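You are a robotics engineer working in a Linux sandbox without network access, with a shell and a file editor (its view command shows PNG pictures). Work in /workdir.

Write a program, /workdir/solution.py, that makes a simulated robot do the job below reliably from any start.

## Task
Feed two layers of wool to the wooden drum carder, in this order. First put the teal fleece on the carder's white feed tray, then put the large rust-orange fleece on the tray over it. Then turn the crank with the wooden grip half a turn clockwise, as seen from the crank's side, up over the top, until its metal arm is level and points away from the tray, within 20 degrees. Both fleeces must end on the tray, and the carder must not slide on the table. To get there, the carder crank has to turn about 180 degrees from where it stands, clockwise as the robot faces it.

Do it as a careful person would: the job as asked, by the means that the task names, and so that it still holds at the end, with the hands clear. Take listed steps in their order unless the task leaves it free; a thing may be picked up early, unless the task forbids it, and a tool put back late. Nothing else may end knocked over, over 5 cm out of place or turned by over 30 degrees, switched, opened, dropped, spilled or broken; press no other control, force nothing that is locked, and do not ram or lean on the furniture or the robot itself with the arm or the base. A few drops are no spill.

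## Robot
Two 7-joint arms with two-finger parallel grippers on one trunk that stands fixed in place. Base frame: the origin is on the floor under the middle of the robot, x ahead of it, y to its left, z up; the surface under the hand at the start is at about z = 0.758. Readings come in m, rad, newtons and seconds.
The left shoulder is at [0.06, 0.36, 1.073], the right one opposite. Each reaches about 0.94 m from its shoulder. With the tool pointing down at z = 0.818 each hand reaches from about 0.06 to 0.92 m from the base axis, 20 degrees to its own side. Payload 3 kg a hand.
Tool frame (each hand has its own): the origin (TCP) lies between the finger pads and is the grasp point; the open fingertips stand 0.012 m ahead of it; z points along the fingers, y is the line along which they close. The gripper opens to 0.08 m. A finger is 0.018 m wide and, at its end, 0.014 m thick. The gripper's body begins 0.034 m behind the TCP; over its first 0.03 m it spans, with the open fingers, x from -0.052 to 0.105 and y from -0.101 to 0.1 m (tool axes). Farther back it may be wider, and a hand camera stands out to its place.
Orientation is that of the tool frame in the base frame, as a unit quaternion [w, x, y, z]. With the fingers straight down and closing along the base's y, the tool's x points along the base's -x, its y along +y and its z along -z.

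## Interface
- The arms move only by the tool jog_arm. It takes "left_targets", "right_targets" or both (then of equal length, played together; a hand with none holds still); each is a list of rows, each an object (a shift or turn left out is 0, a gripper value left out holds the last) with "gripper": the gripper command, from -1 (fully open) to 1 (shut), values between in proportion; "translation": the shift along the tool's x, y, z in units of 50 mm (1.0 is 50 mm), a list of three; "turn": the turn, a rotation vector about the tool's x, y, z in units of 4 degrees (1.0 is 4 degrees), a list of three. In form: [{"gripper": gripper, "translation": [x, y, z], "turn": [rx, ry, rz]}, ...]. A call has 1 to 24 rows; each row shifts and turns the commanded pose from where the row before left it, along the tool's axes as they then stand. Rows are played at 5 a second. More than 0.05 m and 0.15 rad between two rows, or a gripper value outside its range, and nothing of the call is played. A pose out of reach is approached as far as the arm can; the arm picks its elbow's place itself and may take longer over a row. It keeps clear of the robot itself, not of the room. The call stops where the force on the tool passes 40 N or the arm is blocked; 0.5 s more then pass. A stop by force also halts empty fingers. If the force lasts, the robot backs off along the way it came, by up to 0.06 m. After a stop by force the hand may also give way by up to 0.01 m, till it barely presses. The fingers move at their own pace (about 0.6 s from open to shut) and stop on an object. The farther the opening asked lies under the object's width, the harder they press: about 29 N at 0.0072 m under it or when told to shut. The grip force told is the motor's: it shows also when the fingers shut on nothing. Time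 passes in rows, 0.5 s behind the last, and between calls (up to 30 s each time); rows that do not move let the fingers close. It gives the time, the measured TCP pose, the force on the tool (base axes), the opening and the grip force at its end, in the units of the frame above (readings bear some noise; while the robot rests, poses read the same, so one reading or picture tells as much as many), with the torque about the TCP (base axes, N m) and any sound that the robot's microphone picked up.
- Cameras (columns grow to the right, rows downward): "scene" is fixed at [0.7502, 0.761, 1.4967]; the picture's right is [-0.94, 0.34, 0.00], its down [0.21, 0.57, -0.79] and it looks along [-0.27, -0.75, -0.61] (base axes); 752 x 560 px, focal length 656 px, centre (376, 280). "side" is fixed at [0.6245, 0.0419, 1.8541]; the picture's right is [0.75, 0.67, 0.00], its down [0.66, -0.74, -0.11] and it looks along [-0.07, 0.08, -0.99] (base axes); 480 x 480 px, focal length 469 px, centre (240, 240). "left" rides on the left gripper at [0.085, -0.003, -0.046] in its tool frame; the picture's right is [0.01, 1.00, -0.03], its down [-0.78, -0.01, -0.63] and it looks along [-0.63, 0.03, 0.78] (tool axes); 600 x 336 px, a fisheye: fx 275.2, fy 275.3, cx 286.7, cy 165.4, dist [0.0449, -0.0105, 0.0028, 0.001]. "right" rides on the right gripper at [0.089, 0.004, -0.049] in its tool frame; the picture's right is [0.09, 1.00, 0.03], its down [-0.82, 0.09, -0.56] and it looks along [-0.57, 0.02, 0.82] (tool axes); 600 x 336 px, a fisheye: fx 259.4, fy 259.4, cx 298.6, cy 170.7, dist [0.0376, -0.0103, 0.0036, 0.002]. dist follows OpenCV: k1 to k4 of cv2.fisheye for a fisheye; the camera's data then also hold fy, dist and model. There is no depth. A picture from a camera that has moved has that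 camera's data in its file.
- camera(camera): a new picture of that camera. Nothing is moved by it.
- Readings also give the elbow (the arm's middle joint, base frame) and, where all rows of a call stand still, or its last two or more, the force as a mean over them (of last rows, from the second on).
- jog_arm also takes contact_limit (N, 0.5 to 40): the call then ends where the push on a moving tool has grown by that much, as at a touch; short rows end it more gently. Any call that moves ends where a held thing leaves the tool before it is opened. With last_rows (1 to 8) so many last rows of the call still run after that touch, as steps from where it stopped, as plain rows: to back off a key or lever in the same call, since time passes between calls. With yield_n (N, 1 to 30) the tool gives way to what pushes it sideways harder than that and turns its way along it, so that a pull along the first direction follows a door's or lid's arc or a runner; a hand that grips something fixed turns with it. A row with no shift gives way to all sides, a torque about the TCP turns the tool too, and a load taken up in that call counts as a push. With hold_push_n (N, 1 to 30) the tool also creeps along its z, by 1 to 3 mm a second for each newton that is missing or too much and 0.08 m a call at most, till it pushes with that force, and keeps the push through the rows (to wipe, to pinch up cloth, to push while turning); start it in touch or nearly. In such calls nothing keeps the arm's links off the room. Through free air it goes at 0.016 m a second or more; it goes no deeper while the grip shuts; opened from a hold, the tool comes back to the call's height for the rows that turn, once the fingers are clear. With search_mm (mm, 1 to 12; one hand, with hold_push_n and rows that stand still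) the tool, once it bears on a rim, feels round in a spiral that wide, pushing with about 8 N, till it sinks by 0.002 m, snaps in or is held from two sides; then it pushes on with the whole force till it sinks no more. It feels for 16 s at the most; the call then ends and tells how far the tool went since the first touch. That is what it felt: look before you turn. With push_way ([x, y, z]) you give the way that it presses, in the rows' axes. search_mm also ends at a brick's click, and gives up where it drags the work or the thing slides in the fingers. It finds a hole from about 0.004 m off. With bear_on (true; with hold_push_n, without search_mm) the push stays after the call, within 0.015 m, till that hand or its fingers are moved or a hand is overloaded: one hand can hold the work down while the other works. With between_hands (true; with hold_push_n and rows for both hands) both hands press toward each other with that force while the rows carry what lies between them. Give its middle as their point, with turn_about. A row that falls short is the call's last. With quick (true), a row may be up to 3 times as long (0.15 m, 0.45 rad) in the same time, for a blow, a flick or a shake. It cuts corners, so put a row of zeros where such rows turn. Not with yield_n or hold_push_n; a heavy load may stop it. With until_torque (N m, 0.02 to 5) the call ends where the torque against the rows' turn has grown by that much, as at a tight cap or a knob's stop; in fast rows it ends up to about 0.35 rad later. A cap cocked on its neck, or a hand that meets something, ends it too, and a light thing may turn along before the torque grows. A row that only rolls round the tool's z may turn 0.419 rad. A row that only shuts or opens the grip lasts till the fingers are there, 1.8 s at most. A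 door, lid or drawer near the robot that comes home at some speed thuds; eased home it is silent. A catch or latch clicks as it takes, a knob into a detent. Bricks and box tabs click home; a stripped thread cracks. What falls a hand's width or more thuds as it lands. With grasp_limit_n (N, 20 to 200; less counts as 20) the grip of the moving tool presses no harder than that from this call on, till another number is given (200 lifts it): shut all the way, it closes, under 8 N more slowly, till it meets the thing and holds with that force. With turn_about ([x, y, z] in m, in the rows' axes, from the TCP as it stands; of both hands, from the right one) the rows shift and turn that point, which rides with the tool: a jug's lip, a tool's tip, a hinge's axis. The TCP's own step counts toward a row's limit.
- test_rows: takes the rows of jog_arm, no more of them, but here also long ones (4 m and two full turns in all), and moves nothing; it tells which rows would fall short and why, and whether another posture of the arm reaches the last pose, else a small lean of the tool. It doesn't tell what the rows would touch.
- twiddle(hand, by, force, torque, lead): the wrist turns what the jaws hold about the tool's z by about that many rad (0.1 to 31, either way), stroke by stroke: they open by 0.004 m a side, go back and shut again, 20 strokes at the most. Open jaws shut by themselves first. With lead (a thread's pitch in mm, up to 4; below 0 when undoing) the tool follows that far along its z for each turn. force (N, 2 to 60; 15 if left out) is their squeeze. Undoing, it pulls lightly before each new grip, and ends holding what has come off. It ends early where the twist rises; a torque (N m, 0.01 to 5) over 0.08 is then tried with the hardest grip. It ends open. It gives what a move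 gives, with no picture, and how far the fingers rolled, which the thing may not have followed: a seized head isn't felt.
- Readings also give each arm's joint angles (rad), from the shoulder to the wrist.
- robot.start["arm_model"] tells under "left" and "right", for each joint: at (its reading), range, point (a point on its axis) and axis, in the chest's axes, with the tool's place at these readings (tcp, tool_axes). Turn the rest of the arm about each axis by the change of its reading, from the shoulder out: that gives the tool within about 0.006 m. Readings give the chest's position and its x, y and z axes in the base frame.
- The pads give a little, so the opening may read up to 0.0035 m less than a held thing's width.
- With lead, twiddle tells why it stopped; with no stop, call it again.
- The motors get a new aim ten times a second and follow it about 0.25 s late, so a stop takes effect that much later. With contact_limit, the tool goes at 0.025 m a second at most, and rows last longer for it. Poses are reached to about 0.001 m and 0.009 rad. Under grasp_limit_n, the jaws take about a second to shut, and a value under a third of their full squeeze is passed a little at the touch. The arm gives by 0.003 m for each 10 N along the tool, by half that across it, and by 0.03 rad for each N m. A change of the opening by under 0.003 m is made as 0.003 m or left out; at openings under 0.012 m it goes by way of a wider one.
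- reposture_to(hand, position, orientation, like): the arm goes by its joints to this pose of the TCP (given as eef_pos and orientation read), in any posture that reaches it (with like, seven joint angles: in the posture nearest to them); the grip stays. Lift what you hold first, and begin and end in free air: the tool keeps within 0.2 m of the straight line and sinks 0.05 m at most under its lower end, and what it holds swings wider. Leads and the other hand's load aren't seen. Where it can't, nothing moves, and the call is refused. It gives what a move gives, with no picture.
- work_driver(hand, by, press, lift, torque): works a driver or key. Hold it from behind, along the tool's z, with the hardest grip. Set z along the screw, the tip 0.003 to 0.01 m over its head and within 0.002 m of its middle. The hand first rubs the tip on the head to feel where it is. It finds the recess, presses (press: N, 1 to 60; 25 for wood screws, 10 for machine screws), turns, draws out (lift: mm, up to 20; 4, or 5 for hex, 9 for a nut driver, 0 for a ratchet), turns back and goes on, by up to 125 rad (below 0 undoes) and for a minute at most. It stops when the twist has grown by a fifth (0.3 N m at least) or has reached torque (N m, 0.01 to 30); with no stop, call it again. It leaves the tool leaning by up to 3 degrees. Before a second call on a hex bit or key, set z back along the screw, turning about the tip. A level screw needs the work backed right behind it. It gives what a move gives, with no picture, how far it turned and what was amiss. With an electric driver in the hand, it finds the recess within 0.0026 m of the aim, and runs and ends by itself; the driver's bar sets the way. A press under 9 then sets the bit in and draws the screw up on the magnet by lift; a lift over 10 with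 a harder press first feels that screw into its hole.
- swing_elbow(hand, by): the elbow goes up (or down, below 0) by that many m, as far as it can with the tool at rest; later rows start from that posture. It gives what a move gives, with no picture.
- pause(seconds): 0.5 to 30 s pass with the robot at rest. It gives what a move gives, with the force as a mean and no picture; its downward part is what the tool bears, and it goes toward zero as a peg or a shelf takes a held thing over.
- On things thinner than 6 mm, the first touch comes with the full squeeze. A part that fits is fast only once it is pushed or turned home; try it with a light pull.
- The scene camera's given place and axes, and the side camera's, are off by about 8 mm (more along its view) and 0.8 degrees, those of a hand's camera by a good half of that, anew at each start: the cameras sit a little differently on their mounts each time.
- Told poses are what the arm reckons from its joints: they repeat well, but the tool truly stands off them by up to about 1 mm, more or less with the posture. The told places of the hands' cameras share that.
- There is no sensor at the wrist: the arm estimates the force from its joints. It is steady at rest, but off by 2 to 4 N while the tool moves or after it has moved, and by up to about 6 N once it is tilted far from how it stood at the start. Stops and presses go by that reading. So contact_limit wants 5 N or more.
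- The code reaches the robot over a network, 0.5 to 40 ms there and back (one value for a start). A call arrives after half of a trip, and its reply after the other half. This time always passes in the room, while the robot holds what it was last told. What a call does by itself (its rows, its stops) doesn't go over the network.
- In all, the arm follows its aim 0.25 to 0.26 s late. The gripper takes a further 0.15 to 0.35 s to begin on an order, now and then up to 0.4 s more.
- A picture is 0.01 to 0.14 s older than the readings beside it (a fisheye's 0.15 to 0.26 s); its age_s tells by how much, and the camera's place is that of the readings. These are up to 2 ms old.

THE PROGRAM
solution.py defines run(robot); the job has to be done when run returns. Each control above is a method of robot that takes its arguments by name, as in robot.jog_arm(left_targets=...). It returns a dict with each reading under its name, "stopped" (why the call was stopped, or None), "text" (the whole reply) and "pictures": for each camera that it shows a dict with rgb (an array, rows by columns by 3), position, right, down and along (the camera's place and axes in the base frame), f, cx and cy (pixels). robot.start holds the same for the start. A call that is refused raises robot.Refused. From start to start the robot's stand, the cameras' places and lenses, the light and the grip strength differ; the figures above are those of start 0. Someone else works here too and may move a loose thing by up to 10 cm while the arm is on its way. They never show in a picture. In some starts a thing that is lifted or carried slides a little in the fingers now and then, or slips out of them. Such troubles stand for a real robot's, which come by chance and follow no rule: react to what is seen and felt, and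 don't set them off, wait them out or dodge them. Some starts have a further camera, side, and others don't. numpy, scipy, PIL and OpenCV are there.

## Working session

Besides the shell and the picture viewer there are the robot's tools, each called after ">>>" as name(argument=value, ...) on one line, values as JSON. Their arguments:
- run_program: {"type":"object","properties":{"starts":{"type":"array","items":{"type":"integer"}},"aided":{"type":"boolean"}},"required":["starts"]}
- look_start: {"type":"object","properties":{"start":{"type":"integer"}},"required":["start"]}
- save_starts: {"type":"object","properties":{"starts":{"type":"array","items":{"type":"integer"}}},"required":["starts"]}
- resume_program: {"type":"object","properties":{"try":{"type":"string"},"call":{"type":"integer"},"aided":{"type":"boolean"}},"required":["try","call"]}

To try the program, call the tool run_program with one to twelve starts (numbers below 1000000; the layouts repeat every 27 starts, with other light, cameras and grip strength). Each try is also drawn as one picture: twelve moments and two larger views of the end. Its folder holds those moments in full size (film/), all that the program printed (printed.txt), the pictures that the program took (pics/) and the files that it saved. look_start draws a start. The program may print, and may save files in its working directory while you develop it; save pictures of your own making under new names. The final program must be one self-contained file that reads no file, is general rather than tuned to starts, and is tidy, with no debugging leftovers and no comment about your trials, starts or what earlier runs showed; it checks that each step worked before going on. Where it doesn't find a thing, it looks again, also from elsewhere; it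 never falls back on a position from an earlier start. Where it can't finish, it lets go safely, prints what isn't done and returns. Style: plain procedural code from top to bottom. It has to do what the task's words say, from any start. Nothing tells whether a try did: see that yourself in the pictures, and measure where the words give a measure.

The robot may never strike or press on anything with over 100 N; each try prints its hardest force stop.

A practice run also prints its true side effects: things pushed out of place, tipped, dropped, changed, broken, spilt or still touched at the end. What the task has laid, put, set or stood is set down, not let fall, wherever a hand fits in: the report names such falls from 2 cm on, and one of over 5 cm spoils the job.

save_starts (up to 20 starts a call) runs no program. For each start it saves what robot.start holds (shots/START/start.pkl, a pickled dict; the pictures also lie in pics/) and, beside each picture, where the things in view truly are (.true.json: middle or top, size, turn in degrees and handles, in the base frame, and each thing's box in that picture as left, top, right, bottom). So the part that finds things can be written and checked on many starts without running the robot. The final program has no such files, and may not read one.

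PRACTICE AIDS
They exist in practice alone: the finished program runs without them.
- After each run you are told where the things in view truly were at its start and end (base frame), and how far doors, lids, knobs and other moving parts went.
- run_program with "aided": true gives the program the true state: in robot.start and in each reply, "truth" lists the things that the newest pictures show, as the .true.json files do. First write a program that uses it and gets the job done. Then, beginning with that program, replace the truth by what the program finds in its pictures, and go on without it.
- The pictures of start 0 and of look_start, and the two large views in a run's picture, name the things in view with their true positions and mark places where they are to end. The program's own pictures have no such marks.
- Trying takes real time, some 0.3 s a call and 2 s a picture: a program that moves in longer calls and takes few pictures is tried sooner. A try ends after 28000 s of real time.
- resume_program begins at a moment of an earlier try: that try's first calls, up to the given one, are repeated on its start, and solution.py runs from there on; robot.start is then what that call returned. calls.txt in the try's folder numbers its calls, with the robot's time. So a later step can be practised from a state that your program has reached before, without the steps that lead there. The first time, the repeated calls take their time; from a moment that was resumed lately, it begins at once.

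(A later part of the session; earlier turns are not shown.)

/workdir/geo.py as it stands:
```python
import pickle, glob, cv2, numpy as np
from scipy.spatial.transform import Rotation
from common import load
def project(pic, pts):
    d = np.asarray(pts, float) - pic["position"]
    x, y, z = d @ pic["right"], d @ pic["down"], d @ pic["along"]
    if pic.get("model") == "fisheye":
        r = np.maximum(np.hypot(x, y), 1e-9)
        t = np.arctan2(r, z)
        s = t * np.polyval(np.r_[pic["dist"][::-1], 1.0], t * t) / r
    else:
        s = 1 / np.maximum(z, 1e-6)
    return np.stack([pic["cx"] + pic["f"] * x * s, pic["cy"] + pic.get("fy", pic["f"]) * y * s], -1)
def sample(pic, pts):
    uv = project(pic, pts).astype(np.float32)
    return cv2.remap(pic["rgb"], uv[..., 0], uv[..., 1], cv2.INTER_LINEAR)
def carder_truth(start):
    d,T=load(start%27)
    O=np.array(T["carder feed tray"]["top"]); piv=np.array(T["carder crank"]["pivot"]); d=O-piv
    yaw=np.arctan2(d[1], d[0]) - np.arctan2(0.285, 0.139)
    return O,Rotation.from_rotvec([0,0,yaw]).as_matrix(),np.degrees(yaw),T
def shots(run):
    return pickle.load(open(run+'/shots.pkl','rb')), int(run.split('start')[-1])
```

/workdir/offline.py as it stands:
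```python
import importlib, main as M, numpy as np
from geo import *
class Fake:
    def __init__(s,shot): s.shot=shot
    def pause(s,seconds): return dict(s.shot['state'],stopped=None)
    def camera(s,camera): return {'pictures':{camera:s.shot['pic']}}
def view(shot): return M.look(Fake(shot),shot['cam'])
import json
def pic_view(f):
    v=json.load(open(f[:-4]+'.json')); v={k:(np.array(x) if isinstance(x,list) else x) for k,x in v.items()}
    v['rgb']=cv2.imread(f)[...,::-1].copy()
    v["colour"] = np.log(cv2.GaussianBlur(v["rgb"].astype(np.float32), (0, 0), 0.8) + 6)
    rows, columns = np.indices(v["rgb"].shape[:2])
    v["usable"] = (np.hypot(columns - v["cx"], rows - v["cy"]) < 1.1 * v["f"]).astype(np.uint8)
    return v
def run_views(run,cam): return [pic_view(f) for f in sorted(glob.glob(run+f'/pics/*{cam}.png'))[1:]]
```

```bash
cd /workdir && wc -l main.py solution.py && cat main.py
```

```text
  617 main.py
  616 solution.py
 1233 total
"""Lay the teal and then the rust fleece on the drum carder's tray, and turn its crank half a turn.

The left hand carries the fleeces, with its camera turned to the far side so that the fingers can
lean out toward the tray. The right hand turns the crank.

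The carder's frame has its origin in the middle of the tray's top, x along the crank's axle (away
from the robot), y toward the tray's open end and z up. Lengths are in m, angles in degrees.
"""
from contextlib import suppress

import cv2
import numpy as np
from scipy import ndimage
from scipy.optimize import least_squares
from scipy.spatial.transform import Rotation

UP = np.array([0.0, 0.0, 1.0])
FINGERS_DOWN = np.diag([-1.0, 1.0, -1.0])
BASE = {"origin": np.zeros(3), "yaw": 0.0}
OPEN, AJAR, SHUT = -1.0, -0.1, 1.0
FINGERTIP = 0.014  # height of the TCP over a surface that the open fingers touch
NOMINAL_TABLE = 0.758

# The carder's build, in its own frame.
TRAY_OVER_TABLE = 0.0985
TRAY_HALF_WIDTH = 0.10
TRAY_END = 0.0985
CLEAR_OF_ROLLER = 0.022  # least y at which the gripper's body passes the small roller
NEAR_WALL_X, WALL_HEIGHT, WALL_SLOPE = -0.113, 0.05, 12.5  # its top falls toward the open end
CRANK_AXLE = np.array([-0.285, 0.0365])  # y, z
CRANK_RADIUS = 0.085
GRIP_X = -0.205
CARDER_BOXES = [((-0.128, 0.20), (-0.445, 0.155), (-0.10, 0.035)),
                ((-0.128, 0.20), (-0.445, 0.03), (-0.10, 0.085)),
                ((-0.255, -0.12), (-0.225, -0.175), (0.015, 0.06))]

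# Each fleece's rough width, how far it may hang below the fingers, and its least area (m2) when crumpled.
TEAL = {"name": "teal", "hue": "teal", "width": 0.12, "hang": 0.09, "area": 0.003}
RUST = {"name": "rust", "hue": "orange", "width": 0.18, "hang": 0.16, "area": 0.008}

READINGS = {}
CAMERA_AHEAD = {"left": 0.0, "right": 0.0}  # how far a camera truly sits ahead of its told place


# ---------------------------------------------------------------- geometry

def turned(axis, degrees):
    return Rotation.from_euler(axis, degrees, degrees=True).as_matrix()


def at(frame, x, y, z):
    """Base coordinates of a point, or of arrays of points, given in a frame."""
    return frame["origin"] + np.stack(np.broadcast_arrays(x, y, z), -1) @ turned("z", frame["yaw"]).T


def within(frame, points):
    """Coordinates in a frame of points given in the base frame."""
    return (points - frame["origin"]) @ turned("z", frame["yaw"])


def level_grid(frame, xs, ys, z, cell):
    return at(frame, np.arange(*xs, cell)[:, None], np.arange(*ys, cell)[None, :], z)


def box_corners(box):
    return np.stack(np.meshgrid(*box), -1).reshape(-1, 3)


def leaning(yaw, lean, roll=0.0):
    """Tool axes with the camera on the far side, the fingers leaning ahead and rolled to the right."""
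    return turned("z", yaw) @ turned("x", -roll) @ turned("y", -lean) @ turned("z", 180) @ FINGERS_DOWN


# ---------------------------------------------------------------- moving

def note(reply):
    READINGS.update(reply)
    return reply["stopped"]


def pose(hand):
    w, x, y, z = READINGS[hand + "_orientation"]
    return np.array(READINGS[hand + "_eef_pos"]), Rotation.from_quat([x, y, z, w]).as_matrix()


def play(robot, hand, rows, **options):
    """Play any number of rows; return why they were stopped, or None."""
    for first in range(0, len(rows), 24):
        stopped = note(robot.jog_arm(**{hand + "_targets": rows[first:first + 24]}, **options))
        if stopped:
            return stopped
    return None


def rows_through(hand, poses, step, turn_step=0.14):
    """Rows that lead a hand through (position, axes) poses on straight lines."""
    position, axes = pose(hand)
    rows = []
    for goal, goal_axes in poses:
        turn = Rotation.from_matrix(axes.T @ goal_axes).as_rotvec()
        count = 1 + int(max(np.linalg.norm(goal - position) / step, np.linalg.norm(turn) / turn_step))
        for i in range(count):
            row_axes = axes @ Rotation.from_rotvec(turn * i / count).as_matrix()
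            rows.append({"translation": ((goal - position) @ row_axes / count / 0.05).tolist(),
                         "turn": (np.degrees(turn) / count / 4).tolist()})
        position, axes = goal, goal_axes
    return rows


def in_reach(robot, poses):
    return "fall short" not in robot.test_rows(left_targets=rows_through("left", poses, np.inf, np.inf))["text"]


def move(robot, hand, poses, step=0.04, **options):
    return play(robot, hand, rows_through(hand, poses, step), **options)


def travel(robot, hand, poses, step=0.04):
    """Move an empty hand through free air and make sure that it arrives."""
    stopped = move(robot, hand, poses, step)
    if np.linalg.norm(pose(hand)[0] - poses[-1][0]) > 0.02:
        raise RuntimeError(f"the {hand} hand fell short of its goal ({stopped or 'out of reach'})")


def shift(robot, hand, by, step=0.02, **options):
    position, axes = pose(hand)
    return move(robot, hand, [(position + by, axes)], step, **options)


def set_fingers(robot, hand, command, rows=1, **options):
    return play(robot, hand, [{"gripper": command}] * rows, **options)


def touch_down(robot, hand, lowest):
    """Lower the hand gently, to the given height at most; tell whether it met something."""
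    position, axes = pose(hand)
    return bool(move(robot, hand, [(np.r_[position[:2], lowest], axes)], 0.004, contact_limit=6))


def park(robot, hand):
    if hand == "left":
        travel(robot, hand, [(np.array([0.55, 0.45, 1.15]), leaning(0, 10))])
    else:
        travel(robot, hand, [(np.array([0.38, -0.62, 1.15]), FINGERS_DOWN)])


def reach_to(robot, point):
    """Level distance from the left shoulder to a point."""
    shoulder = np.add(READINGS["chest position"], robot.start["arm_model"]["left"]["point"][0])
    return np.linalg.norm((point - shoulder)[:2])


# ---------------------------------------------------------------- seeing

def project(view, points):
    """Pixels of points in a hand camera's fisheye picture."""
    x, y, z = ((points - view["position"]) @ view[axis] for axis in ("right", "down", "along"))
    radius = np.maximum(np.hypot(x, y), 1e-9)
    angle = np.arctan2(radius, z)
    scale = angle * np.polyval(np.r_[view["dist"][::-1], 1.0], angle ** 2) / radius
    return np.stack([view["cx"] + view["f"] * x * scale, view["cy"] + view["fy"] * y * scale], -1)


def blank_out(view, corners):
    """The same view with the pixels that a box covers marked as unseen."""
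    usable = view["usable"].copy()
    for face in ([0, 1, 3, 2], [4, 5, 7, 6], [0, 1, 5, 4], [2, 3, 7, 6], [0, 2, 6, 4], [1, 3, 7, 5]):
        outline = np.linspace(corners[face], corners[np.roll(face, -1)], 12, axis=1).reshape(-1, 3)
        cv2.fillPoly(usable, [np.round(project(view, outline)).astype(np.int32)], 0)
    return dict(view, usable=usable)


def look(robot, hand):
    """A picture from a hand at rest, with log colours and a mask of the pixels that show the room."""
    note(robot.pause(seconds=0.5))
    view = dict(robot.camera(camera=hand)["pictures"][hand])
    view["position"] = view["position"] + CAMERA_AHEAD[hand] * np.array(view["along"])
    view["colour"] = np.log(cv2.GaussianBlur(view["rgb"].astype(np.float32), (0, 0), 0.8) + 6)
    rows, columns = np.indices(view["rgb"].shape[:2])
    view["usable"] = (np.hypot(columns - view["cx"], rows - view["cy"]) < 1.1 * view["f"]).astype(np.uint8)
    position, axes = pose(hand)
    gap = READINGS[hand + "_gripper_width"] / 2
    for side in (-1, 1):
        finger = ((-0.014, 0.014), (side * (gap - 0.005), side * (gap + 0.024)), (-0.045, 0.016))
        view = blank_out(view, position + box_corners(finger) @ axes.T)
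    return view


def sample(view, points):
    """The log colours that a view shows at a 2-d array of points, and which of these it sees."""
    pixels = project(view, points).astype(np.float32)
    return (cv2.remap(view["colour"], pixels, None, cv2.INTER_LINEAR),
            cv2.remap(view["usable"], pixels, None, cv2.INTER_NEAREST) > 0)


def median_colour(view, points):
    colour, seen = sample(view, points)
    return np.median(colour[seen], axis=0)


def has_hue(colour, table_colour, hue):
    """Which colours are teal, or orange like the rust wool and the wood, next to the table's."""
    red, green, blue = np.moveaxis(colour - table_colour, -1, 0)
    if hue == "teal":
        return (red - green < -0.25) & (red - blue < -0.2) & (red < 0.4)
    return (red - blue > 0.42) & (red - green > 0.08)


def patches(mask, speck):
    """The connected parts of a mask, without specks and holes, the largest first."""
    kernel = np.ones((speck, speck), np.uint8)
    mask = cv2.morphologyEx(mask.astype(np.uint8), cv2.MORPH_CLOSE, np.ones((3, 3), np.uint8))
    mask = cv2.morphologyEx(ndimage.binary_fill_holes(mask).astype(np.uint8), cv2.MORPH_OPEN, kernel)
    labels, count = ndimage.label(mask)
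    return sorted((labels == i + 1 for i in range(count)), key=np.sum, reverse=True)


# ---------------------------------------------------------------- finding the carder

def spot_tray(view):
    """Rough frame of the carder: where a white square of the tray's size lies amid wood, or None."""
    cell, z = 0.005, NOMINAL_TABLE + TRAY_OVER_TABLE
    table_colour = median_colour(view, level_grid(BASE, (0.35, 0.7), (-0.6, 0.6), NOMINAL_TABLE, cell))
    x, y = np.abs(np.mgrid[-26:27, -26:27]) * cell
    floor = (x < TRAY_HALF_WIDTH) & (y < TRAY_END)
    inside, around = floor / floor.sum(), ~floor / (~floor).sum()
    best, found = 0.6, None
    for yaw in range(-40, 41, 2):
        points = level_grid(dict(BASE, yaw=yaw), (0.2, 1.15), (-0.8, 0.8), z, cell)
        colour, seen = sample(view, points)
        wood = np.float32(seen & has_hue(colour, table_colour, "orange"))
        white = np.float32(seen & (colour[..., 2] > table_colour[2] + 0.45))
        score = cv2.filter2D(white, -1, inside - around) * (cv2.filter2D(wood, -1, around) > 0.12)
        if score.max() > best:
            best = score.max()
            found = {"origin": points.reshape(-1, 3)[score.argmax()], "yaw": yaw, "table_colour": table_colour}
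    return found


def fit_tray(carder, views):
    """Fit the carder's frame to the three edges where the tray meets wood. None if they don't fit."""
    edges = [((1, 0), TRAY_HALF_WIDTH), ((-1, 0), TRAY_HALF_WIDTH), ((0, 1), TRAY_END)]
    along, across = np.linspace(-0.075, 0.075, 31)[:, None], np.linspace(-0.025, 0.025, 101)[None, :]
    marks = []
    for view in views:
        for (nx, ny), distance in edges:
            points = at(carder, nx * (distance + across) + ny * along, ny * (distance + across) + nx * along, 0)
            colour, seen = sample(view, points)
            warmth = (colour - carder["table_colour"]) @ [1, 0, -1]
            rise = ndimage.gaussian_filter1d(warmth, 2, axis=1, order=1)
            near_wood = ndimage.maximum_filter1d(warmth, 15, axis=1) > 0.12
            peaks = near_wood & (rise > 0.016) & (rise == ndimage.maximum_filter1d(rise, 9, axis=1))
            for i, j in enumerate(peaks.argmax(axis=1)):
                if j > 0 and seen[i, :j + 8].all():
                    marks.append([*view["position"], *(points[i, j] - view["position"]), nx, ny, distance])
    if len(marks) < 40 * len(views):
        return None
    eyes, rays, normals, distances = np.split(np.array(marks), [3, 6, 8], axis=1)

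    def misses(guess):
        hits = eyes + rays * (guess[2] - eyes[:, 2:]) / rays[:, 2:]
        return (within({"origin": guess[:3], "yaw": guess[3]}, hits)[:, :2] * normals).sum(1) - distances[:, 0]

    fit = least_squares(misses, [*carder["origin"], carder["yaw"]], loss="soft_l1", f_scale=0.0005)
    if np.median(np.abs(fit.fun)) > 0.002 or abs(fit.x[2] - carder["origin"][2]) > 0.04:
        return None
    return dict(carder, origin=fit.x[:3], yaw=fit.x[3])


def over_tray(carder, y=0.02):
    """A pose of the left hand in which its camera sees the whole tray."""
    return at(carder, -0.02, y, 0.2), leaning(carder["yaw"], max(carder["lean"] + 3, 26))


def feel_tray(robot, carder):
    """Touch the tray to learn its true height, and with it how the left camera sits on its mount."""
    travel(robot, "left", [(at(carder, 0, 0.03, 0.05), leaning(carder["yaw"], carder["lean"]))])
    if not touch_down(robot, "left", carder["origin"][2] - 0.02):
        raise RuntimeError("no tray was felt where one was seen")
    too_high = carder["origin"][2] - (pose("left")[0][2] - FINGERTIP)
    CAMERA_AHEAD["left"] += too_high
    shift(robot, "left", 0.15 * UP, 0.03)
    return dict(carder, origin=carder["origin"] - too_high * UP)


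def find_carder(robot):
    """The carder's frame, with the table's colour and the lean that the left hand needs to reach the tray."""
    park(robot, "right")
    travel(robot, "left", [(np.array([0.55, 0.12, 1.22]), turned("z", -90) @ FINGERS_DOWN)])
    for place in ([0.62, 0.06, 1.25], [0.70, 0.25, 1.22], [0.62, -0.12, 1.22], [0.5, 0.1, 1.3]):
        travel(robot, "left", [(np.array(place), leaning(0, 39))])
        carder = spot_tray(look(robot, "left"))
        views = []
        for y in (0.09, -0.01):
            if carder:
                carder["lean"] = np.interp(reach_to(robot, carder["origin"]), [0.785, 0.88], [6, 33])
                travel(robot, "left", [over_tray(carder, y)])
                views.append(look(robot, "left"))
                carder = fit_tray(carder, views)
        if carder:
            return feel_tray(robot, carder)
    raise RuntimeError("the carder's tray was not found")


# ---------------------------------------------------------------- finding the fleeces

def describe(carder, cells, cell):
    """Middle, heading, size and cells of a patch of wool; the heading makes it fit the tray's width."""
    middle, (width, length), angle = cv2.minAreaRect(within(carder, cells)[:, :2].astype(np.float32))
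    angle, odd = (angle + 45) % 90 - 45, (angle + 45) // 90 % 2
    if odd:
        width, length = length, width
    if width > max(length, 2 * TRAY_HALF_WIDTH) + 0.025:
        angle, width, length = angle + 90, length, width
    return {"middle": np.r_[at(carder, *middle, 0)[:2], cells[0, 2]], "yaw": carder["yaw"] + angle,
            "length": length, "width": width, "area": len(cells) * cell ** 2, "cells": cells}


def wool_on_table(carder, view, fleece):
    """The patch of a fleece's wool that a view shows on the table, or None."""
    cell = 0.003
    for box in CARDER_BOXES:
        view = blank_out(view, at(carder, *box_corners(box).T))
    points = level_grid(carder, (-0.55, 0.15), (-0.48, 0.48), 0.005 - TRAY_OVER_TABLE, cell)
    colour, seen = sample(view, points)
    tinge = colour - carder["table_colour"]
    bare = seen & (np.ptp(tinge, axis=-1) < 0.15)
    cream = seen & (tinge[..., 0] > 0.2 + (np.median(tinge[bare]) if bare.any() else 0)) & (tinge @ [1, 0, -1] > 0.03)
    for patch in patches(seen & has_hue(colour, carder["table_colour"], fleece["hue"]), 7):
        if fleece is RUST:  # one of its edges is cream
            patch = patches(patch | cream & (ndimage.distance_transform_edt(~patch) * cell < 0.025), 7)[0]
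        found = describe(carder, points[patch], cell)
        if found["area"] > fleece["area"] and all(0.05 < found[side] < 0.35 for side in ("length", "width")):
            return found
    return None


def wool_on_tray(robot, carder, fleece):
    """Look at the tray; the patch of a fleece's wool on it, or None."""
    cell = 0.002
    nearest = -0.092 if fleece is RUST else -0.17  # rust wool can't be told from the wooden wall
    travel(robot, "left", [over_tray(carder)])
    points = level_grid(carder, (nearest, 0.093), (-0.09, 0.091), 0.005, cell)
    colour, seen = sample(look(robot, "left"), points)
    found = patches(seen & has_hue(colour, carder["table_colour"], fleece["hue"]), 7)
    if found and found[0].sum() * cell ** 2 > fleece["area"] / 4:
        return describe(carder, points[found[0]], cell)
    return None


def lies_well(carder, fleece, wool):
    """Whether a patch on the tray is large and central enough to be the whole fleece."""
    if not wool or wool["area"] < fleece["area"]:
        return False
    x, y, _ = within(carder, wool["cells"].mean(0))
    return abs(x) < 0.025 and abs(y) < 0.035


def search_table(robot, carder, fleece):
    """Look over the table from one place after another till the fleece is seen."""
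    for x, y in ((-0.32, 0.0), (-0.25, 0.25), (-0.25, -0.2), (-0.05, 0.25), (-0.18, 0.0)):
        travel(robot, "left", [(at(carder, x, y, 0.28), leaning(carder["yaw"], 20))])
        found = wool_on_table(carder, look(robot, "left"), fleece)
        if found:
            return found
    raise RuntimeError(f"the {fleece['name']} fleece was not found")


# ---------------------------------------------------------------- handling the fleeces

def holds_wool():
    return 0.0012 < READINGS["left_gripper_width"] < 0.025


def pinch_up(robot, surface):
    """Set the open fingertips on the wool and gather a fold of it; tell whether they hold one."""
    if not touch_down(robot, "left", surface) or pose("left")[0][2] > surface + FINGERTIP + 0.02:
        return False
    set_fingers(robot, "left", SHUT, 6, hold_push_n=5, push_way=(-UP @ pose("left")[1]).tolist())
    return holds_wool()


def pinch_pose(robot, carder, wool):
    """Where and how to pinch a fleece on the table. A long one is taken nearer to its outer end."""
    place = wool["middle"] + turned("z", wool["yaw"])[:, 1] * np.clip((wool["length"] - 0.195) / 2, 0.003, 0.04)
    x, y, z = within(carder, place)
    obstacle = -0.25 if y < -0.07 else -0.13  # x of the crank's grip, or of the carder's side
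    if x > obstacle - 0.115:  # lean the hand back from it, so that the camera stays clear
        choices = [(at(carder, min(x, obstacle - room), y, z), leaning(carder["yaw"], lean))
                   for room, lean in ((0.075, 35), (0.095, 20), (0.115, 0))]
    else:  # wool hangs straight if the hand leans here as it will over the tray
        choices = [(place, leaning(wool["yaw"], lean)) for lean in np.arange(carder["lean"], -21, -5)]
    for place, axes in choices:
        way = [(place + height * UP, axes) for height in (0.17, 0.0, 0.25)]
        if in_reach(robot, way + [(at(carder, -0.1, 0, 0.2), leaning(carder["yaw"], carder["lean"]))]):
            return place, axes
    raise RuntimeError("a fleece lies out of reach")


def pinch_on_table(robot, carder, fleece):
    """Pinch a fleece on the table, following it if it is moved; tell whether the fingers hold it."""
    wool = search_table(robot, carder, fleece)
    for attempt in range(5):
        lean = np.interp(reach_to(robot, wool["middle"]), [0.25, 0.45], [2, 15])
        travel(robot, "left", [(wool["middle"] + [0.05, 0, 0.25], leaning(carder["yaw"], lean))])
        before, wool = wool, wool_on_table(carder, look(robot, "left"), fleece)
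        if not wool:
            return False
        if np.linalg.norm(wool["middle"] - before["middle"]) > 0.025:
            continue
        place, axes = pinch_pose(robot, carder, wool)
        travel(robot, "left", [(place + 0.17 * UP, axes), (place + 0.05 * UP, axes)])
        view = look(robot, "left")
        close = wool_on_table(carder, view, fleece)
        expected = wool["cells"][sample(view, wool["cells"][None])[1][0]]
        if close and np.linalg.norm(close["cells"].mean(0) - expected.mean(0)) < 0.015 + 0.005 * attempt:
            return pinch_up(robot, carder["origin"][2] - TRAY_OVER_TABLE)
        shift(robot, "left", 0.12 * UP, 0.04)
    return False


def pinch_on_carder(robot, carder, fleece, wool):
    """Pinch wool that lies on the tray or hangs over its near wall; tell whether the fingers hold it."""
    cells = within(carder, wool["cells"])
    x, y, _ = cells.mean(0) + [0, 0.03 if fleece is RUST else 0, 0]
    if cells[:, 0].max() - fleece["width"] / 2 < -0.07:
        place = at(carder, NEAR_WALL_X, y, WALL_HEIGHT - y * np.tan(np.radians(WALL_SLOPE)))
        axes = leaning(carder["yaw"], carder["lean"], WALL_SLOPE)
    else:
        place = at(carder, np.clip(x, -0.025, 0.04), np.clip(y, CLEAR_OF_ROLLER, 0.05), 0)
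        axes = leaning(carder["yaw"], max(carder["lean"], 15))
    travel(robot, "left", [(place + 0.12 * UP, axes), (place + 0.06 * UP, axes)])
    return pinch_up(robot, place[2])


def carry(robot, carder, stations, step, **options):
    """Take the wool through (x, y, z, roll) stations in the carder's frame; tell whether it came along."""
    poses = [(at(carder, x, y, z), leaning(carder["yaw"], carder["lean"], roll)) for x, y, z, roll in stations]
    move(robot, "left", poses, step, **options)
    return holds_wool() and np.linalg.norm(pose("left")[0] - poses[-1][0]) < 0.02


def lay_flat(robot, carder):
    """Set a short fleece down till the fingertips feel the tray, and spread it by opening them."""
    if not carry(robot, carder, [(0, CLEAR_OF_ROLLER, 0.06, 0)], 0.015):
        return False
    if not touch_down(robot, "left", carder["origin"][2]) or not holds_wool():
        return False
    shift(robot, "left", 0.003 * UP)
    set_fingers(robot, "left", OPEN)
    return True


def lay_along(robot, carder):
    """Set a long fleece's hanging end down before the roller and pay it out toward the open end."""
    laid = (carry(robot, carder, [(0, -0.045, 0.16, 15)], 0.02)
            and carry(robot, carder, [(0, -0.043, 0.138, 15), (0, 0.005, 0.095, 10), (0, 0.036, 0.06, 5)], 0.008)
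            and carry(robot, carder, [(0, 0.046, 0.031, 0)], 0.005, contact_limit=7))
    if laid:
        set_fingers(robot, "left", AJAR)
    return laid


def bring_to_tray(robot, carder, fleece):
    """Lift the pinched wool over the side wall and onto the tray; tell whether it was set down there."""
    x, _, z = within(carder, pose("left")[0])
    height = WALL_HEIGHT + fleece["hang"] + 0.01
    if shift(robot, "left", (height - max(z, -0.03)) * UP, 0.03) or not holds_wool():
        return False
    way = [(max(x, -0.25), CLEAR_OF_ROLLER, height, 0), (0, CLEAR_OF_ROLLER, height, 8)]
    if not carry(robot, carder, way, 0.03):
        return False
    return lay_along(robot, carder) if fleece is RUST else lay_flat(robot, carder)


def let_go(robot, hand):
    """Set down any wool that a hand still holds, and raise the hand open above the carder."""
    if hand == "right":
        set_fingers(robot, hand, OPEN)
    elif holds_wool():
        touch_down(robot, hand, NOMINAL_TABLE)
        set_fingers(robot, hand, AJAR)
    shift(robot, hand, max(NOMINAL_TABLE + 0.29 - pose(hand)[0][2], 0) * UP)
    set_fingers(robot, hand, OPEN)


def feed(robot, carder, fleece):
    """Put a fleece on the tray and see that it lies there. One that fell or lies askew is taken again."""
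    on_tray = None
    for _ in range(6):
        held = pinch_on_carder(robot, carder, fleece, on_tray) if on_tray else pinch_on_table(robot, carder, fleece)
        laid = held and bring_to_tray(robot, carder, fleece)
        let_go(robot, "left")
        on_tray = wool_on_tray(robot, carder, fleece)
        if laid and lies_well(carder, fleece, on_tray):
            return
    if not lies_well(carder, fleece, on_tray):
        raise RuntimeError(f"the {fleece['name']} fleece could not be laid on the tray")


# ---------------------------------------------------------------- the crank

def crank_arm(angle):
    """From the axle to the grip (y, z); the arm points at the tray at 0 degrees and up at 90."""
    return CRANK_RADIUS * np.array([np.cos(np.radians(angle)), np.sin(np.radians(angle))])


def cuts_through_grip(carder, views, x):
    """Places (y, z) on the crank's circle where all views show wood of the grip's thickness at this x."""
    cell = 0.001
    y, z = np.meshgrid(*(np.arange(-0.13, 0.13, cell) + middle for middle in CRANK_AXLE), indexing="ij")
    solid = np.ones(y.shape, bool)
    for view in views:
        table_colour = median_colour(view, level_grid(carder, (-0.35, -0.15), (-0.6, 0.1), -TRAY_OVER_TABLE, 0.005))
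        colour, _ = sample(view, at(carder, x, y, z))
        wood_or_glare = has_hue(colour, table_colour, "orange") | (colour[..., 0] > np.log(235))
        solid &= ndimage.binary_closing(wood_or_glare, iterations=6)
    cuts = [np.array([y[patch].mean(), z[patch].mean()]) for patch in patches(solid, 9)
            if 0.0003 < patch.sum() * cell ** 2 < 0.002]
    return [cut for cut in cuts if abs(np.linalg.norm(cut - CRANK_AXLE) - CRANK_RADIUS) < 0.03]


def grip_in_views(carder, views):
    """The place (y, z) on which several cuts along the grip's length agree, or None."""
    cuts = [cut for x in GRIP_X + np.arange(-0.05, 0.04, 0.006) for cut in cuts_through_grip(carder, views, x)]
    agreeing = max(([cut for cut in cuts if np.linalg.norm(cut - other) < 0.008] for other in cuts),
                   key=len, default=[])
    return np.median(agreeing, axis=0) if len(agreeing) >= 3 else None


def height_error(carder, views):
    """How much too high a camera sees things: the table's grain matches that far over its felt height."""
    def agreement(error):
        points = level_grid(carder, (-0.25, -0.14), (-0.45, -0.05), error - TRAY_OVER_TABLE, 0.002)
        colours = [sample(view, points)[0] for view in views]
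        grains = [np.clip(colour - cv2.GaussianBlur(colour, (0, 0), 4), -0.03, 0.03) for colour in colours]
        return np.corrcoef([grain.ravel() for grain in grains]).mean()

    return max(np.arange(-0.025, 0.026, 0.001), key=agreement)


def find_crank(robot, carder):
    """The grip's place (y, z) and the crank's angle, from three views that have the table behind it."""
    axes = turned("z", carder["yaw"]) @ turned("y", 8) @ FINGERS_DOWN
    for x, z, spread in ((-0.168, 0.21, 0.12), (-0.18, 0.25, 0.11), (-0.16, 0.18, 0.09)):
        views = []
        for aside in (-spread, 0, spread):
            travel(robot, "right", [(at(carder, x, CRANK_AXLE[0] + aside, z), axes)])
            views.append(look(robot, "right"))
        grip = grip_in_views(carder, views)
        if grip is not None:
            grip[1] -= height_error(carder, views)
            y, z = grip - CRANK_AXLE
            return grip, (np.degrees(np.arctan2(z, y)) + 90) % 360 - 90
    raise RuntimeError("the crank's grip was not found")


def swing_crank(robot, carder, grip, angle):
    """Take the grip from above and lead it over the top, easing off whatever would push the carder."""
    frame_axes = turned("z", carder["yaw"])
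    place = at(carder, GRIP_X, *grip)
    travel(robot, "right", [(np.r_[place[:2], pose("right")[0][2]], frame_axes @ FINGERS_DOWN),
                            (place + 0.04 * UP, frame_axes @ FINGERS_DOWN)])
    if touch_down(robot, "right", place[2]):
        return
    idle_force = np.array(READINGS["right_wrist_force"])
    set_fingers(robot, "right", -0.2)
    set_fingers(robot, "right", SHUT, 10, yield_n=3, grasp_limit_n=20)
    angles = np.linspace(angle, 180, 2 * int(abs(180 - angle) / 10) + 3)
    for i in range(0, len(angles) - 1, 2):
        force = (READINGS["right_wrist_force"] - idle_force) @ frame_axes
        if not 0.015 < READINGS["right_gripper_width"] < 0.035 or np.linalg.norm(force) > 20:
            return
        outward = crank_arm(angles[i]) / CRANK_RADIUS
        ease = 0.00006 * np.r_[force[0], outward * (outward @ force[1:])]
        steps = [np.r_[0, crank_arm(angles[j + 1]) - crank_arm(angles[j])] + ease for j in (i, i + 1)]
        if play(robot, "right", [{"translation": (frame_axes @ step @ pose("right")[1] / 0.05).tolist()}
                                 for step in steps]):
            return


def turn_crank(robot, carder):
    """Turn the crank till it is seen to point away from the tray with the hand off it."""
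    park(robot, "left")
    grip, angle = find_crank(robot, carder)
    for _ in range(4):
        swing_crank(robot, carder, grip, angle)
        let_go(robot, "right")
        grip, angle = find_crank(robot, carder)
        if abs(angle - 180) < 10:
            park(robot, "right")
            return
    raise RuntimeError(f"the crank stands {abs(180 - angle):.0f} degrees from its goal")


# ---------------------------------------------------------------- the job

def run(robot):
    note(robot.start)
    CAMERA_AHEAD["left"] = 0.0
    to_do = ["teal fleece on the tray", "rust fleece over it", "half a turn of the crank", "last look at the wool"]
    try:
        carder = find_carder(robot)
        for fleece in (TEAL, RUST):
            feed(robot, carder, fleece)
            to_do.pop(0)
        turn_crank(robot, carder)
        to_do.pop(0)
        if not lies_well(carder, RUST, wool_on_tray(robot, carder, RUST)):
            raise RuntimeError("the wool has left the middle of the tray")
        park(robot, "left")
        print("Both fleeces are on the tray and the crank has made half a turn.")
    except (RuntimeError, robot.Refused) as trouble:
        for hand in ("left", "right"):
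            with suppress(robot.Refused):
                let_go(robot, hand)
        print(f"Stopped: {trouble}. Not done: {', '.join(to_do)}.")
```

```bash
cd /workdir && diff solution.py main.py; cat t12.py; ls runs | head -50
```

```text
243c243
<     along, across = np.linspace(-0.075, 0.075, 31)[:, None], np.linspace(-0.018, 0.018, 73)[None, :]
---
>     along, across = np.linspace(-0.075, 0.075, 31)[:, None], np.linspace(-0.025, 0.025, 101)[None, :]
249,250c249,252
<             rise = ndimage.gaussian_filter1d(colour[..., 0] - colour[..., 2], 2, axis=1, order=1)
<             peaks = (rise > 0.016) & (rise == ndimage.maximum_filter1d(rise, 9, axis=1))
---
>             warmth = (colour - carder["table_colour"]) @ [1, 0, -1]
>             rise = ndimage.gaussian_filter1d(warmth, 2, axis=1, order=1)
>             near_wood = ndimage.maximum_filter1d(warmth, 15, axis=1) > 0.12
>             peaks = near_wood & (rise > 0.016) & (rise == ndimage.maximum_filter1d(rise, 9, axis=1))
322c324
<     points = level_grid(carder, (-0.66, 0.15), (-0.48, 0.48), 0.005 - TRAY_OVER_TABLE, cell)
---
>     points = level_grid(carder, (-0.55, 0.15), (-0.48, 0.48), 0.005 - TRAY_OVER_TABLE, cell)
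324d325
<     wool = seen & has_hue(colour, carder["table_colour"], fleece["hue"])
327,334c328,331
<     lighter = tinge - (np.median(tinge[bare]) if bare.any() else 0)
<     for patch in patches(wool, 7):
<         if fleece is RUST:
<             if np.median(lighter[patch][:, 0]) < -0.2:
<                 continue  # the wooden floor, in the shade beyond the table's edge
<             cream_edge = (seen & (lighter[..., 0] > 0.2) & (lighter[..., 0] - lighter[..., 2] > 0.03)
<                           & (ndimage.distance_transform_edt(~patch) * cell < 0.025))
<             patch = patches(patch | cream_edge, 7)[0]
---
>     cream = seen & (tinge[..., 0] > 0.2 + (np.median(tinge[bare]) if bare.any() else 0)) & (tinge @ [1, 0, -1] > 0.03)
>     for patch in patches(seen & has_hue(colour, carder["table_colour"], fleece["hue"]), 7):
>         if fleece is RUST:  # one of its edges is cream
>             patch = patches(patch | cream & (ndimage.distance_transform_edt(~patch) * cell < 0.025), 7)[0]
336c333
<         if found["area"] > fleece["area"] and max(found["length"], found["width"]) < 0.35:
---
>         if found["area"] > fleece["area"] and all(0.05 < found[side] < 0.35 for side in ("length", "width")):
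511,512c508,509
< def grip_in_views(carder, views):
<     """Where (y, z) on the crank's circle all views show a wooden rod along x, or None."""
---
> def cuts_through_grip(carder, views, x):
>     """Places (y, z) on the crank's circle where all views show wood of the grip's thickness at this x."""
518,527c515,528
<         for x in (GRIP_X - 0.015, GRIP_X):
<             colour, _ = sample(view, at(carder, x, y, z))
<             wood_or_glare = has_hue(colour, table_colour, "orange") | (colour[..., 0] > np.log(235))
<             solid &= ndimage.binary_closing(wood_or_glare, iterations=6)
<     for patch in patches(solid, 9):
<         grip = np.array([y[patch].mean(), z[patch].mean()])
<         on_circle = abs(np.linalg.norm(grip - CRANK_AXLE) - CRANK_RADIUS) < 0.025
<         if on_circle and 0.0003 < patch.sum() * cell ** 2 < 0.002:
<             return grip
<     return None
---
>         colour, _ = sample(view, at(carder, x, y, z))
>         wood_or_glare = has_hue(colour, table_colour, "orange") | (colour[..., 0] > np.log(235))
>         solid &= ndimage.binary_closing(wood_or_glare, iterations=6)
>     cuts = [np.array([y[patch].mean(), z[patch].mean()]) for patch in patches(solid, 9)
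>             if 0.0003 < patch.sum() * cell ** 2 < 0.002]
>     return [cut for cut in cuts if abs(np.linalg.norm(cut - CRANK_AXLE) - CRANK_RADIUS) < 0.03]
> 
> 
> def grip_in_views(carder, views):
>     """The place (y, z) on which several cuts along the grip's length agree, or None."""
>     cuts = [cut for x in GRIP_X + np.arange(-0.05, 0.04, 0.006) for cut in cuts_through_grip(carder, views, x)]
>     agreeing = max(([cut for cut in cuts if np.linalg.norm(cut - other) < 0.008] for other in cuts),
>                    key=len, default=[])
>     return np.median(agreeing, axis=0) if len(agreeing) >= 3 else None
from offline import *
import sys,copy
from multiprocessing import Pool
def aug(s,P,rng):
    s=dict(s); p=dict(s['pic']); im=p['rgb'].astype(np.float32)/255
    clipped=im>=0.995
    g=im.mean(-1,keepdims=True); im=np.clip(g+(im-g)*P['sat'],0,1)
    im=im**P['gamma']*P['gain']; im[clipped]=1
    im=cv2.GaussianBlur(im,(0,0),P['blur'])+rng.normal(0,P['noise'],im.shape)
    p['rgb']=np.uint8(np.clip(im,0,1)*255)
    R=Rotation.from_rotvec(P['rot']).as_matrix(); A=np.array([p['right'],p['down'],p['along']]); p['position']=p['position']+P['off']@A
    p['right'],p['down'],p['along']=R@A
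    s['pic']=p; return view(s)
def tray(c,v,f):
    M.travel=lambda *a,**k:None; lk=M.look; M.look=lambda *a:v
    try: return M.wool_on_tray(None,dict(c,lean=10),f)
    finally: M.look=lk
def one(a):
    run,seed=a; S,st=shots(run); rng=np.random.default_rng(seed*1000+st)
    P=dict(sat=rng.uniform(.85,1.15),gamma=rng.uniform(.9,1.1),gain=np.exp(rng.uniform(-.2,.2)+rng.uniform(-.07,.07,3)),blur=rng.uniform(.2,.9),noise=rng.uniform(0,.02),rot=rng.normal(0,.004,3),off=rng.normal(0,.003,3))
    O,C,yaw,T=carder_truth(st); c=dict(origin=O,yaw=yaw+0.17)
    V=[aug(s,P,rng) for s in S]; bad=[]
    e=M.spot_tray(V[0]); e=e and M.fit_tray(e,V[1:2]); e=e and M.fit_tray(e,V[1:3])
    if not e: bad.append('carder')
    else:
        if np.linalg.norm(M.within(c,e['origin'])[:2])>0.018: bad.append('frame')
        if abs(e['yaw']-c['yaw'])>1.5 or abs(e['origin'][2]-O[2])>0.016: bad.append('frame z/yaw %.3f %.1f'%(e['origin'][2]-O[2],e['yaw']-c['yaw']))
        d=e['origin'][2]-O[2]; e['origin'][2]=O[2]
        for s,v in zip(S,V):
            if s['cam']=='left': v['position']=v['position']+d*v['along']
        for f,i,name in ((M.TEAL,3,'teal wool fleece'),(M.RUST,7,'rust and gold wool fleece')):
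            W=[M.wool_on_table(e,V[i+k],f) for k in range(3)]
            if not all(W): bad.append(f['name']+str([bool(w) for w in W])); continue
            err=np.linalg.norm((W[1]['middle']-T[name]['centre'])[:2])
            ex=W[1]['cells'][M.sample(V[i+2],W[1]['cells'][None])[1][0]]; dd=np.linalg.norm(W[2]['cells'].mean(0)-ex.mean(0))
            if err>0.02 or dd>0.015 or np.linalg.norm(W[0]['middle']-W[1]['middle'])>0.025: bad.append(f"{f['name']} err {err:.3f} close {dd:.3f} first {np.linalg.norm(W[0]['middle']-W[1]['middle']):.3f}")
            if not M.lies_well(e,f,tray(e,V[i+3],f)): bad.append('tray '+f['name'])
        if tray(e,V[2],M.TEAL) or tray(e,V[6],M.RUST): bad.append('false wool %s %s'%(bool(tray(e,V[2],M.TEAL)),bool(tray(e,V[6],M.RUST))))
        for i in (3,4,7,8):  # hide the rust fleece: nothing else may pass for it
            cs=np.array(T['rust and gold wool fleece']['centre']); v=M.blank_out(V[i],M.at(dict(c,origin=cs),*M.box_corners(((-.11,.11),(-.15,.15),(0,.001))).T))
            w=M.wool_on_table(e,v,M.RUST)
            if w: bad.append(f"false rust {i} {np.round(M.within(e,w['middle']),2)} {w['width']:.3f}")
        for i in (11,14)[:seed==0]:
            g=M.grip_in_views(e,V[i:i+3])
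            if g is None: bad.append('grip%d'%i); continue
            z=g[1]-M.height_error(e,V[i:i+3])-0.0365
            if abs(z)>0.007: bad.append('gripz%d %.3f'%(i,z))
    return f"{run[5:]} {seed} {bad} sat{P['sat']:.2f} gam{P['gamma']:.2f} {np.round(P['gain'],2)} n{P['noise']:.3f}" if bad else ''
if __name__=='__main__':
    cv2.setNumThreads(1)
    jobs=[(r,k) for r in sys.argv[2:] for k in range(int(sys.argv[1])) if len(shots(r)[0])==18]
    out=Pool(2).map(one,jobs); print('\n'.join(o for o in out if o)); print(len(jobs),'cases')
003_start8
004_start10
005_start1
005_start12
005_start4
005_start7
006_start40
006_start41
006_start42
006_start43
006_start44
006_start45
007_start46
007_start47
007_start48
007_start49
007_start50
007_start51
007_start52
007_start53
007_start54
007_start55
007_start56
007_start57
008_start57
009_start57
010_start57
011_start61
011_start64
011_start67
011_start70
011_start71
011_start81
012_start61
012_start62
012_start64
012_start67
012_start70
012_start71
012_start81
012_start83
013_start1
013_start2
013_start3
013_start4
013_start5
013_start6
013_start7
013_start8
014_start10
```

```bash
cd /workdir && python3 - <<'E'
s=open('main.py').read()
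a=s.index("            warmth = (colour - carder")
b=s.index("            for i, j in enumerate(peaks")
s=s[:a]+"""            rise = ndimage.gaussian_filter1d(colour[..., 0] - colour[..., 2], 2, axis=1, order=1)
            peaks = (rise > 0.016) & (rise == ndimage.maximum_filter1d(rise, 9, axis=1))
"""+s[b:]
s=s.replace("np.linspace(-0.025, 0.025, 101)[None, :]","np.linspace(-0.018, 0.018, 73)[None, :]")
open('main.py','w').write(s)
E
awk 'length>118{print FILENAME": "FNR": "length}' main.py; time OMP_NUM_THREADS=1 timeout 560 python3 t12.py 8 runs/012* | tail -20
```

```text
012_start61 0 ['rust err 0.024 close 0.002 first 0.004'] sat0.96 gam1.05 [1.1  1.06 1.15] n0.019
012_start61 5 ['carder'] sat0.90 gam1.10 [1.25 1.22 1.1 ] n0.019
012_start61 7 ['carder'] sat1.12 gam1.09 [1.15 1.16 1.1 ] n0.011
012_start64 2 ['teal err 0.020 close 0.005 first 0.006'] sat1.05 gam1.08 [0.98 0.91 0.94] n0.014
64 cases
real	0m36.681s
user	1m9.144s
sys	0m1.945s
```

```bash
cd /workdir && cat t11.py; cat offline.py
```

```text
from offline import *
import sys,time
from multiprocessing import Pool
def one(run):
    st=int(run.split('start')[-1])
    O,C,yaw,T=carder_truth(st); c=dict(origin=O,yaw=yaw+0.17)
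    V=run_views(run,'right')
    if len(V)<3 or len(V)%3: return ''
    L=run_views(run,'left'); e=M.spot_tray(L[0]); e=M.fit_tray(e,L[1:2]); e=M.fit_tray(e,L[1:3])
    out=f"{run[5:]} {np.round(M.within(c,e['origin'])*1000).astype(int)} {e['yaw']-c['yaw']:.1f} |"; e['origin'][2]=O[2]
    for i in (0,3):
        for dx in (0,-0.02,0.02):
            f=dict(e,origin=M.at(e,dx,0,0)); t=time.process_time()
            g=M.grip_in_views(f,V[i:i+3])
            if g is None: out+=' NONE'; continue
            g[1]-=M.height_error(f,V[i:i+3]); g=M.within(c,M.at(f,M.GRIP_X,*g))[1:]
            tr=np.array([-0.2 if g[0]>-0.285 else -0.37,0.0365])
            out+=' %d,%d'%tuple(np.round((g-tr)*1000))
        out+=' |'
    return out+' %.1fs'%(time.process_time()-t)
if __name__=='__main__':
    cv2.setNumThreads(1)
    for o in Pool(4).map(one,sys.argv[1:]):
        if o: print(o)
import importlib, main as M, numpy as np
from geo import *
class Fake:
    def __init__(s,shot): s.shot=shot
    def pause(s,seconds): return dict(s.shot['state'],stopped=None)
    def camera(s,camera): return {'pictures':{camera:s.shot['pic']}}
def view(shot): return M.look(Fake(shot),shot['cam'])
import json
def pic_view(f):
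    v=json.load(open(f[:-4]+'.json')); v={k:(np.array(x) if isinstance(x,list) else x) for k,x in v.items()}
    v['rgb']=cv2.imread(f)[...,::-1].copy()
    v["colour"] = np.log(cv2.GaussianBlur(v["rgb"].astype(np.float32), (0, 0), 0.8) + 6)
    rows, columns = np.indices(v["rgb"].shape[:2])
    v["usable"] = (np.hypot(columns - v["cx"], rows - v["cy"]) < 1.1 * v["f"]).astype(np.uint8)
    return v
def run_views(run,cam): return [pic_view(f) for f in sorted(glob.glob(run+f'/pics/*{cam}.png'))[1:]]
```

```bash
cd /workdir && cp main.py main_v3.py && cat t15.py
```

```text
from t13 import *
ims=[]; got=[]
sp=np.split
def spy(a,*r,**k): got.append(a); return sp(a,*r,**k)
for run,seed in (('runs/012_start61',5),('runs/012_start61',7),('runs/012_start67',None)):
    S,st=shots(run); O,C,yaw,T=carder_truth(st); c=dict(origin=O,yaw=yaw+.17)
    if seed is None: V=[view(s) for s in S[:3]]
    else: P,rng=params(seed,st); V=[aug(s,P,rng) for s in S[:3]]
    e=M.spot_tray(V[0]); e=M.fit_tray(e,V[1:2]); np.split=spy; got.clear(); M.fit_tray(e,V[1:3]); np.split=sp; m=got[0]
    for v in V[1:]:
        im=np.ascontiguousarray(sample(v,M.level_grid(c,(-0.14,0.14),(-0.14,0.14),0,0.001))[...,::-1])
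        for r in m[np.abs(m[:,:3]-v['position']).sum(1)<1e-9]:
            h=M.within(c,r[:3]+r[3:6]*(O[2]-r[2])/r[5]); cv2.circle(im,(int(h[1]*1000+140),int(h[0]*1000+140)),1,(255,0,0),-1)
        ims.append(im)
mont(ims,'v/a.png',6,280)
```

```bash
cd /workdir && python3 t15.py
```

```text
(no output)
```

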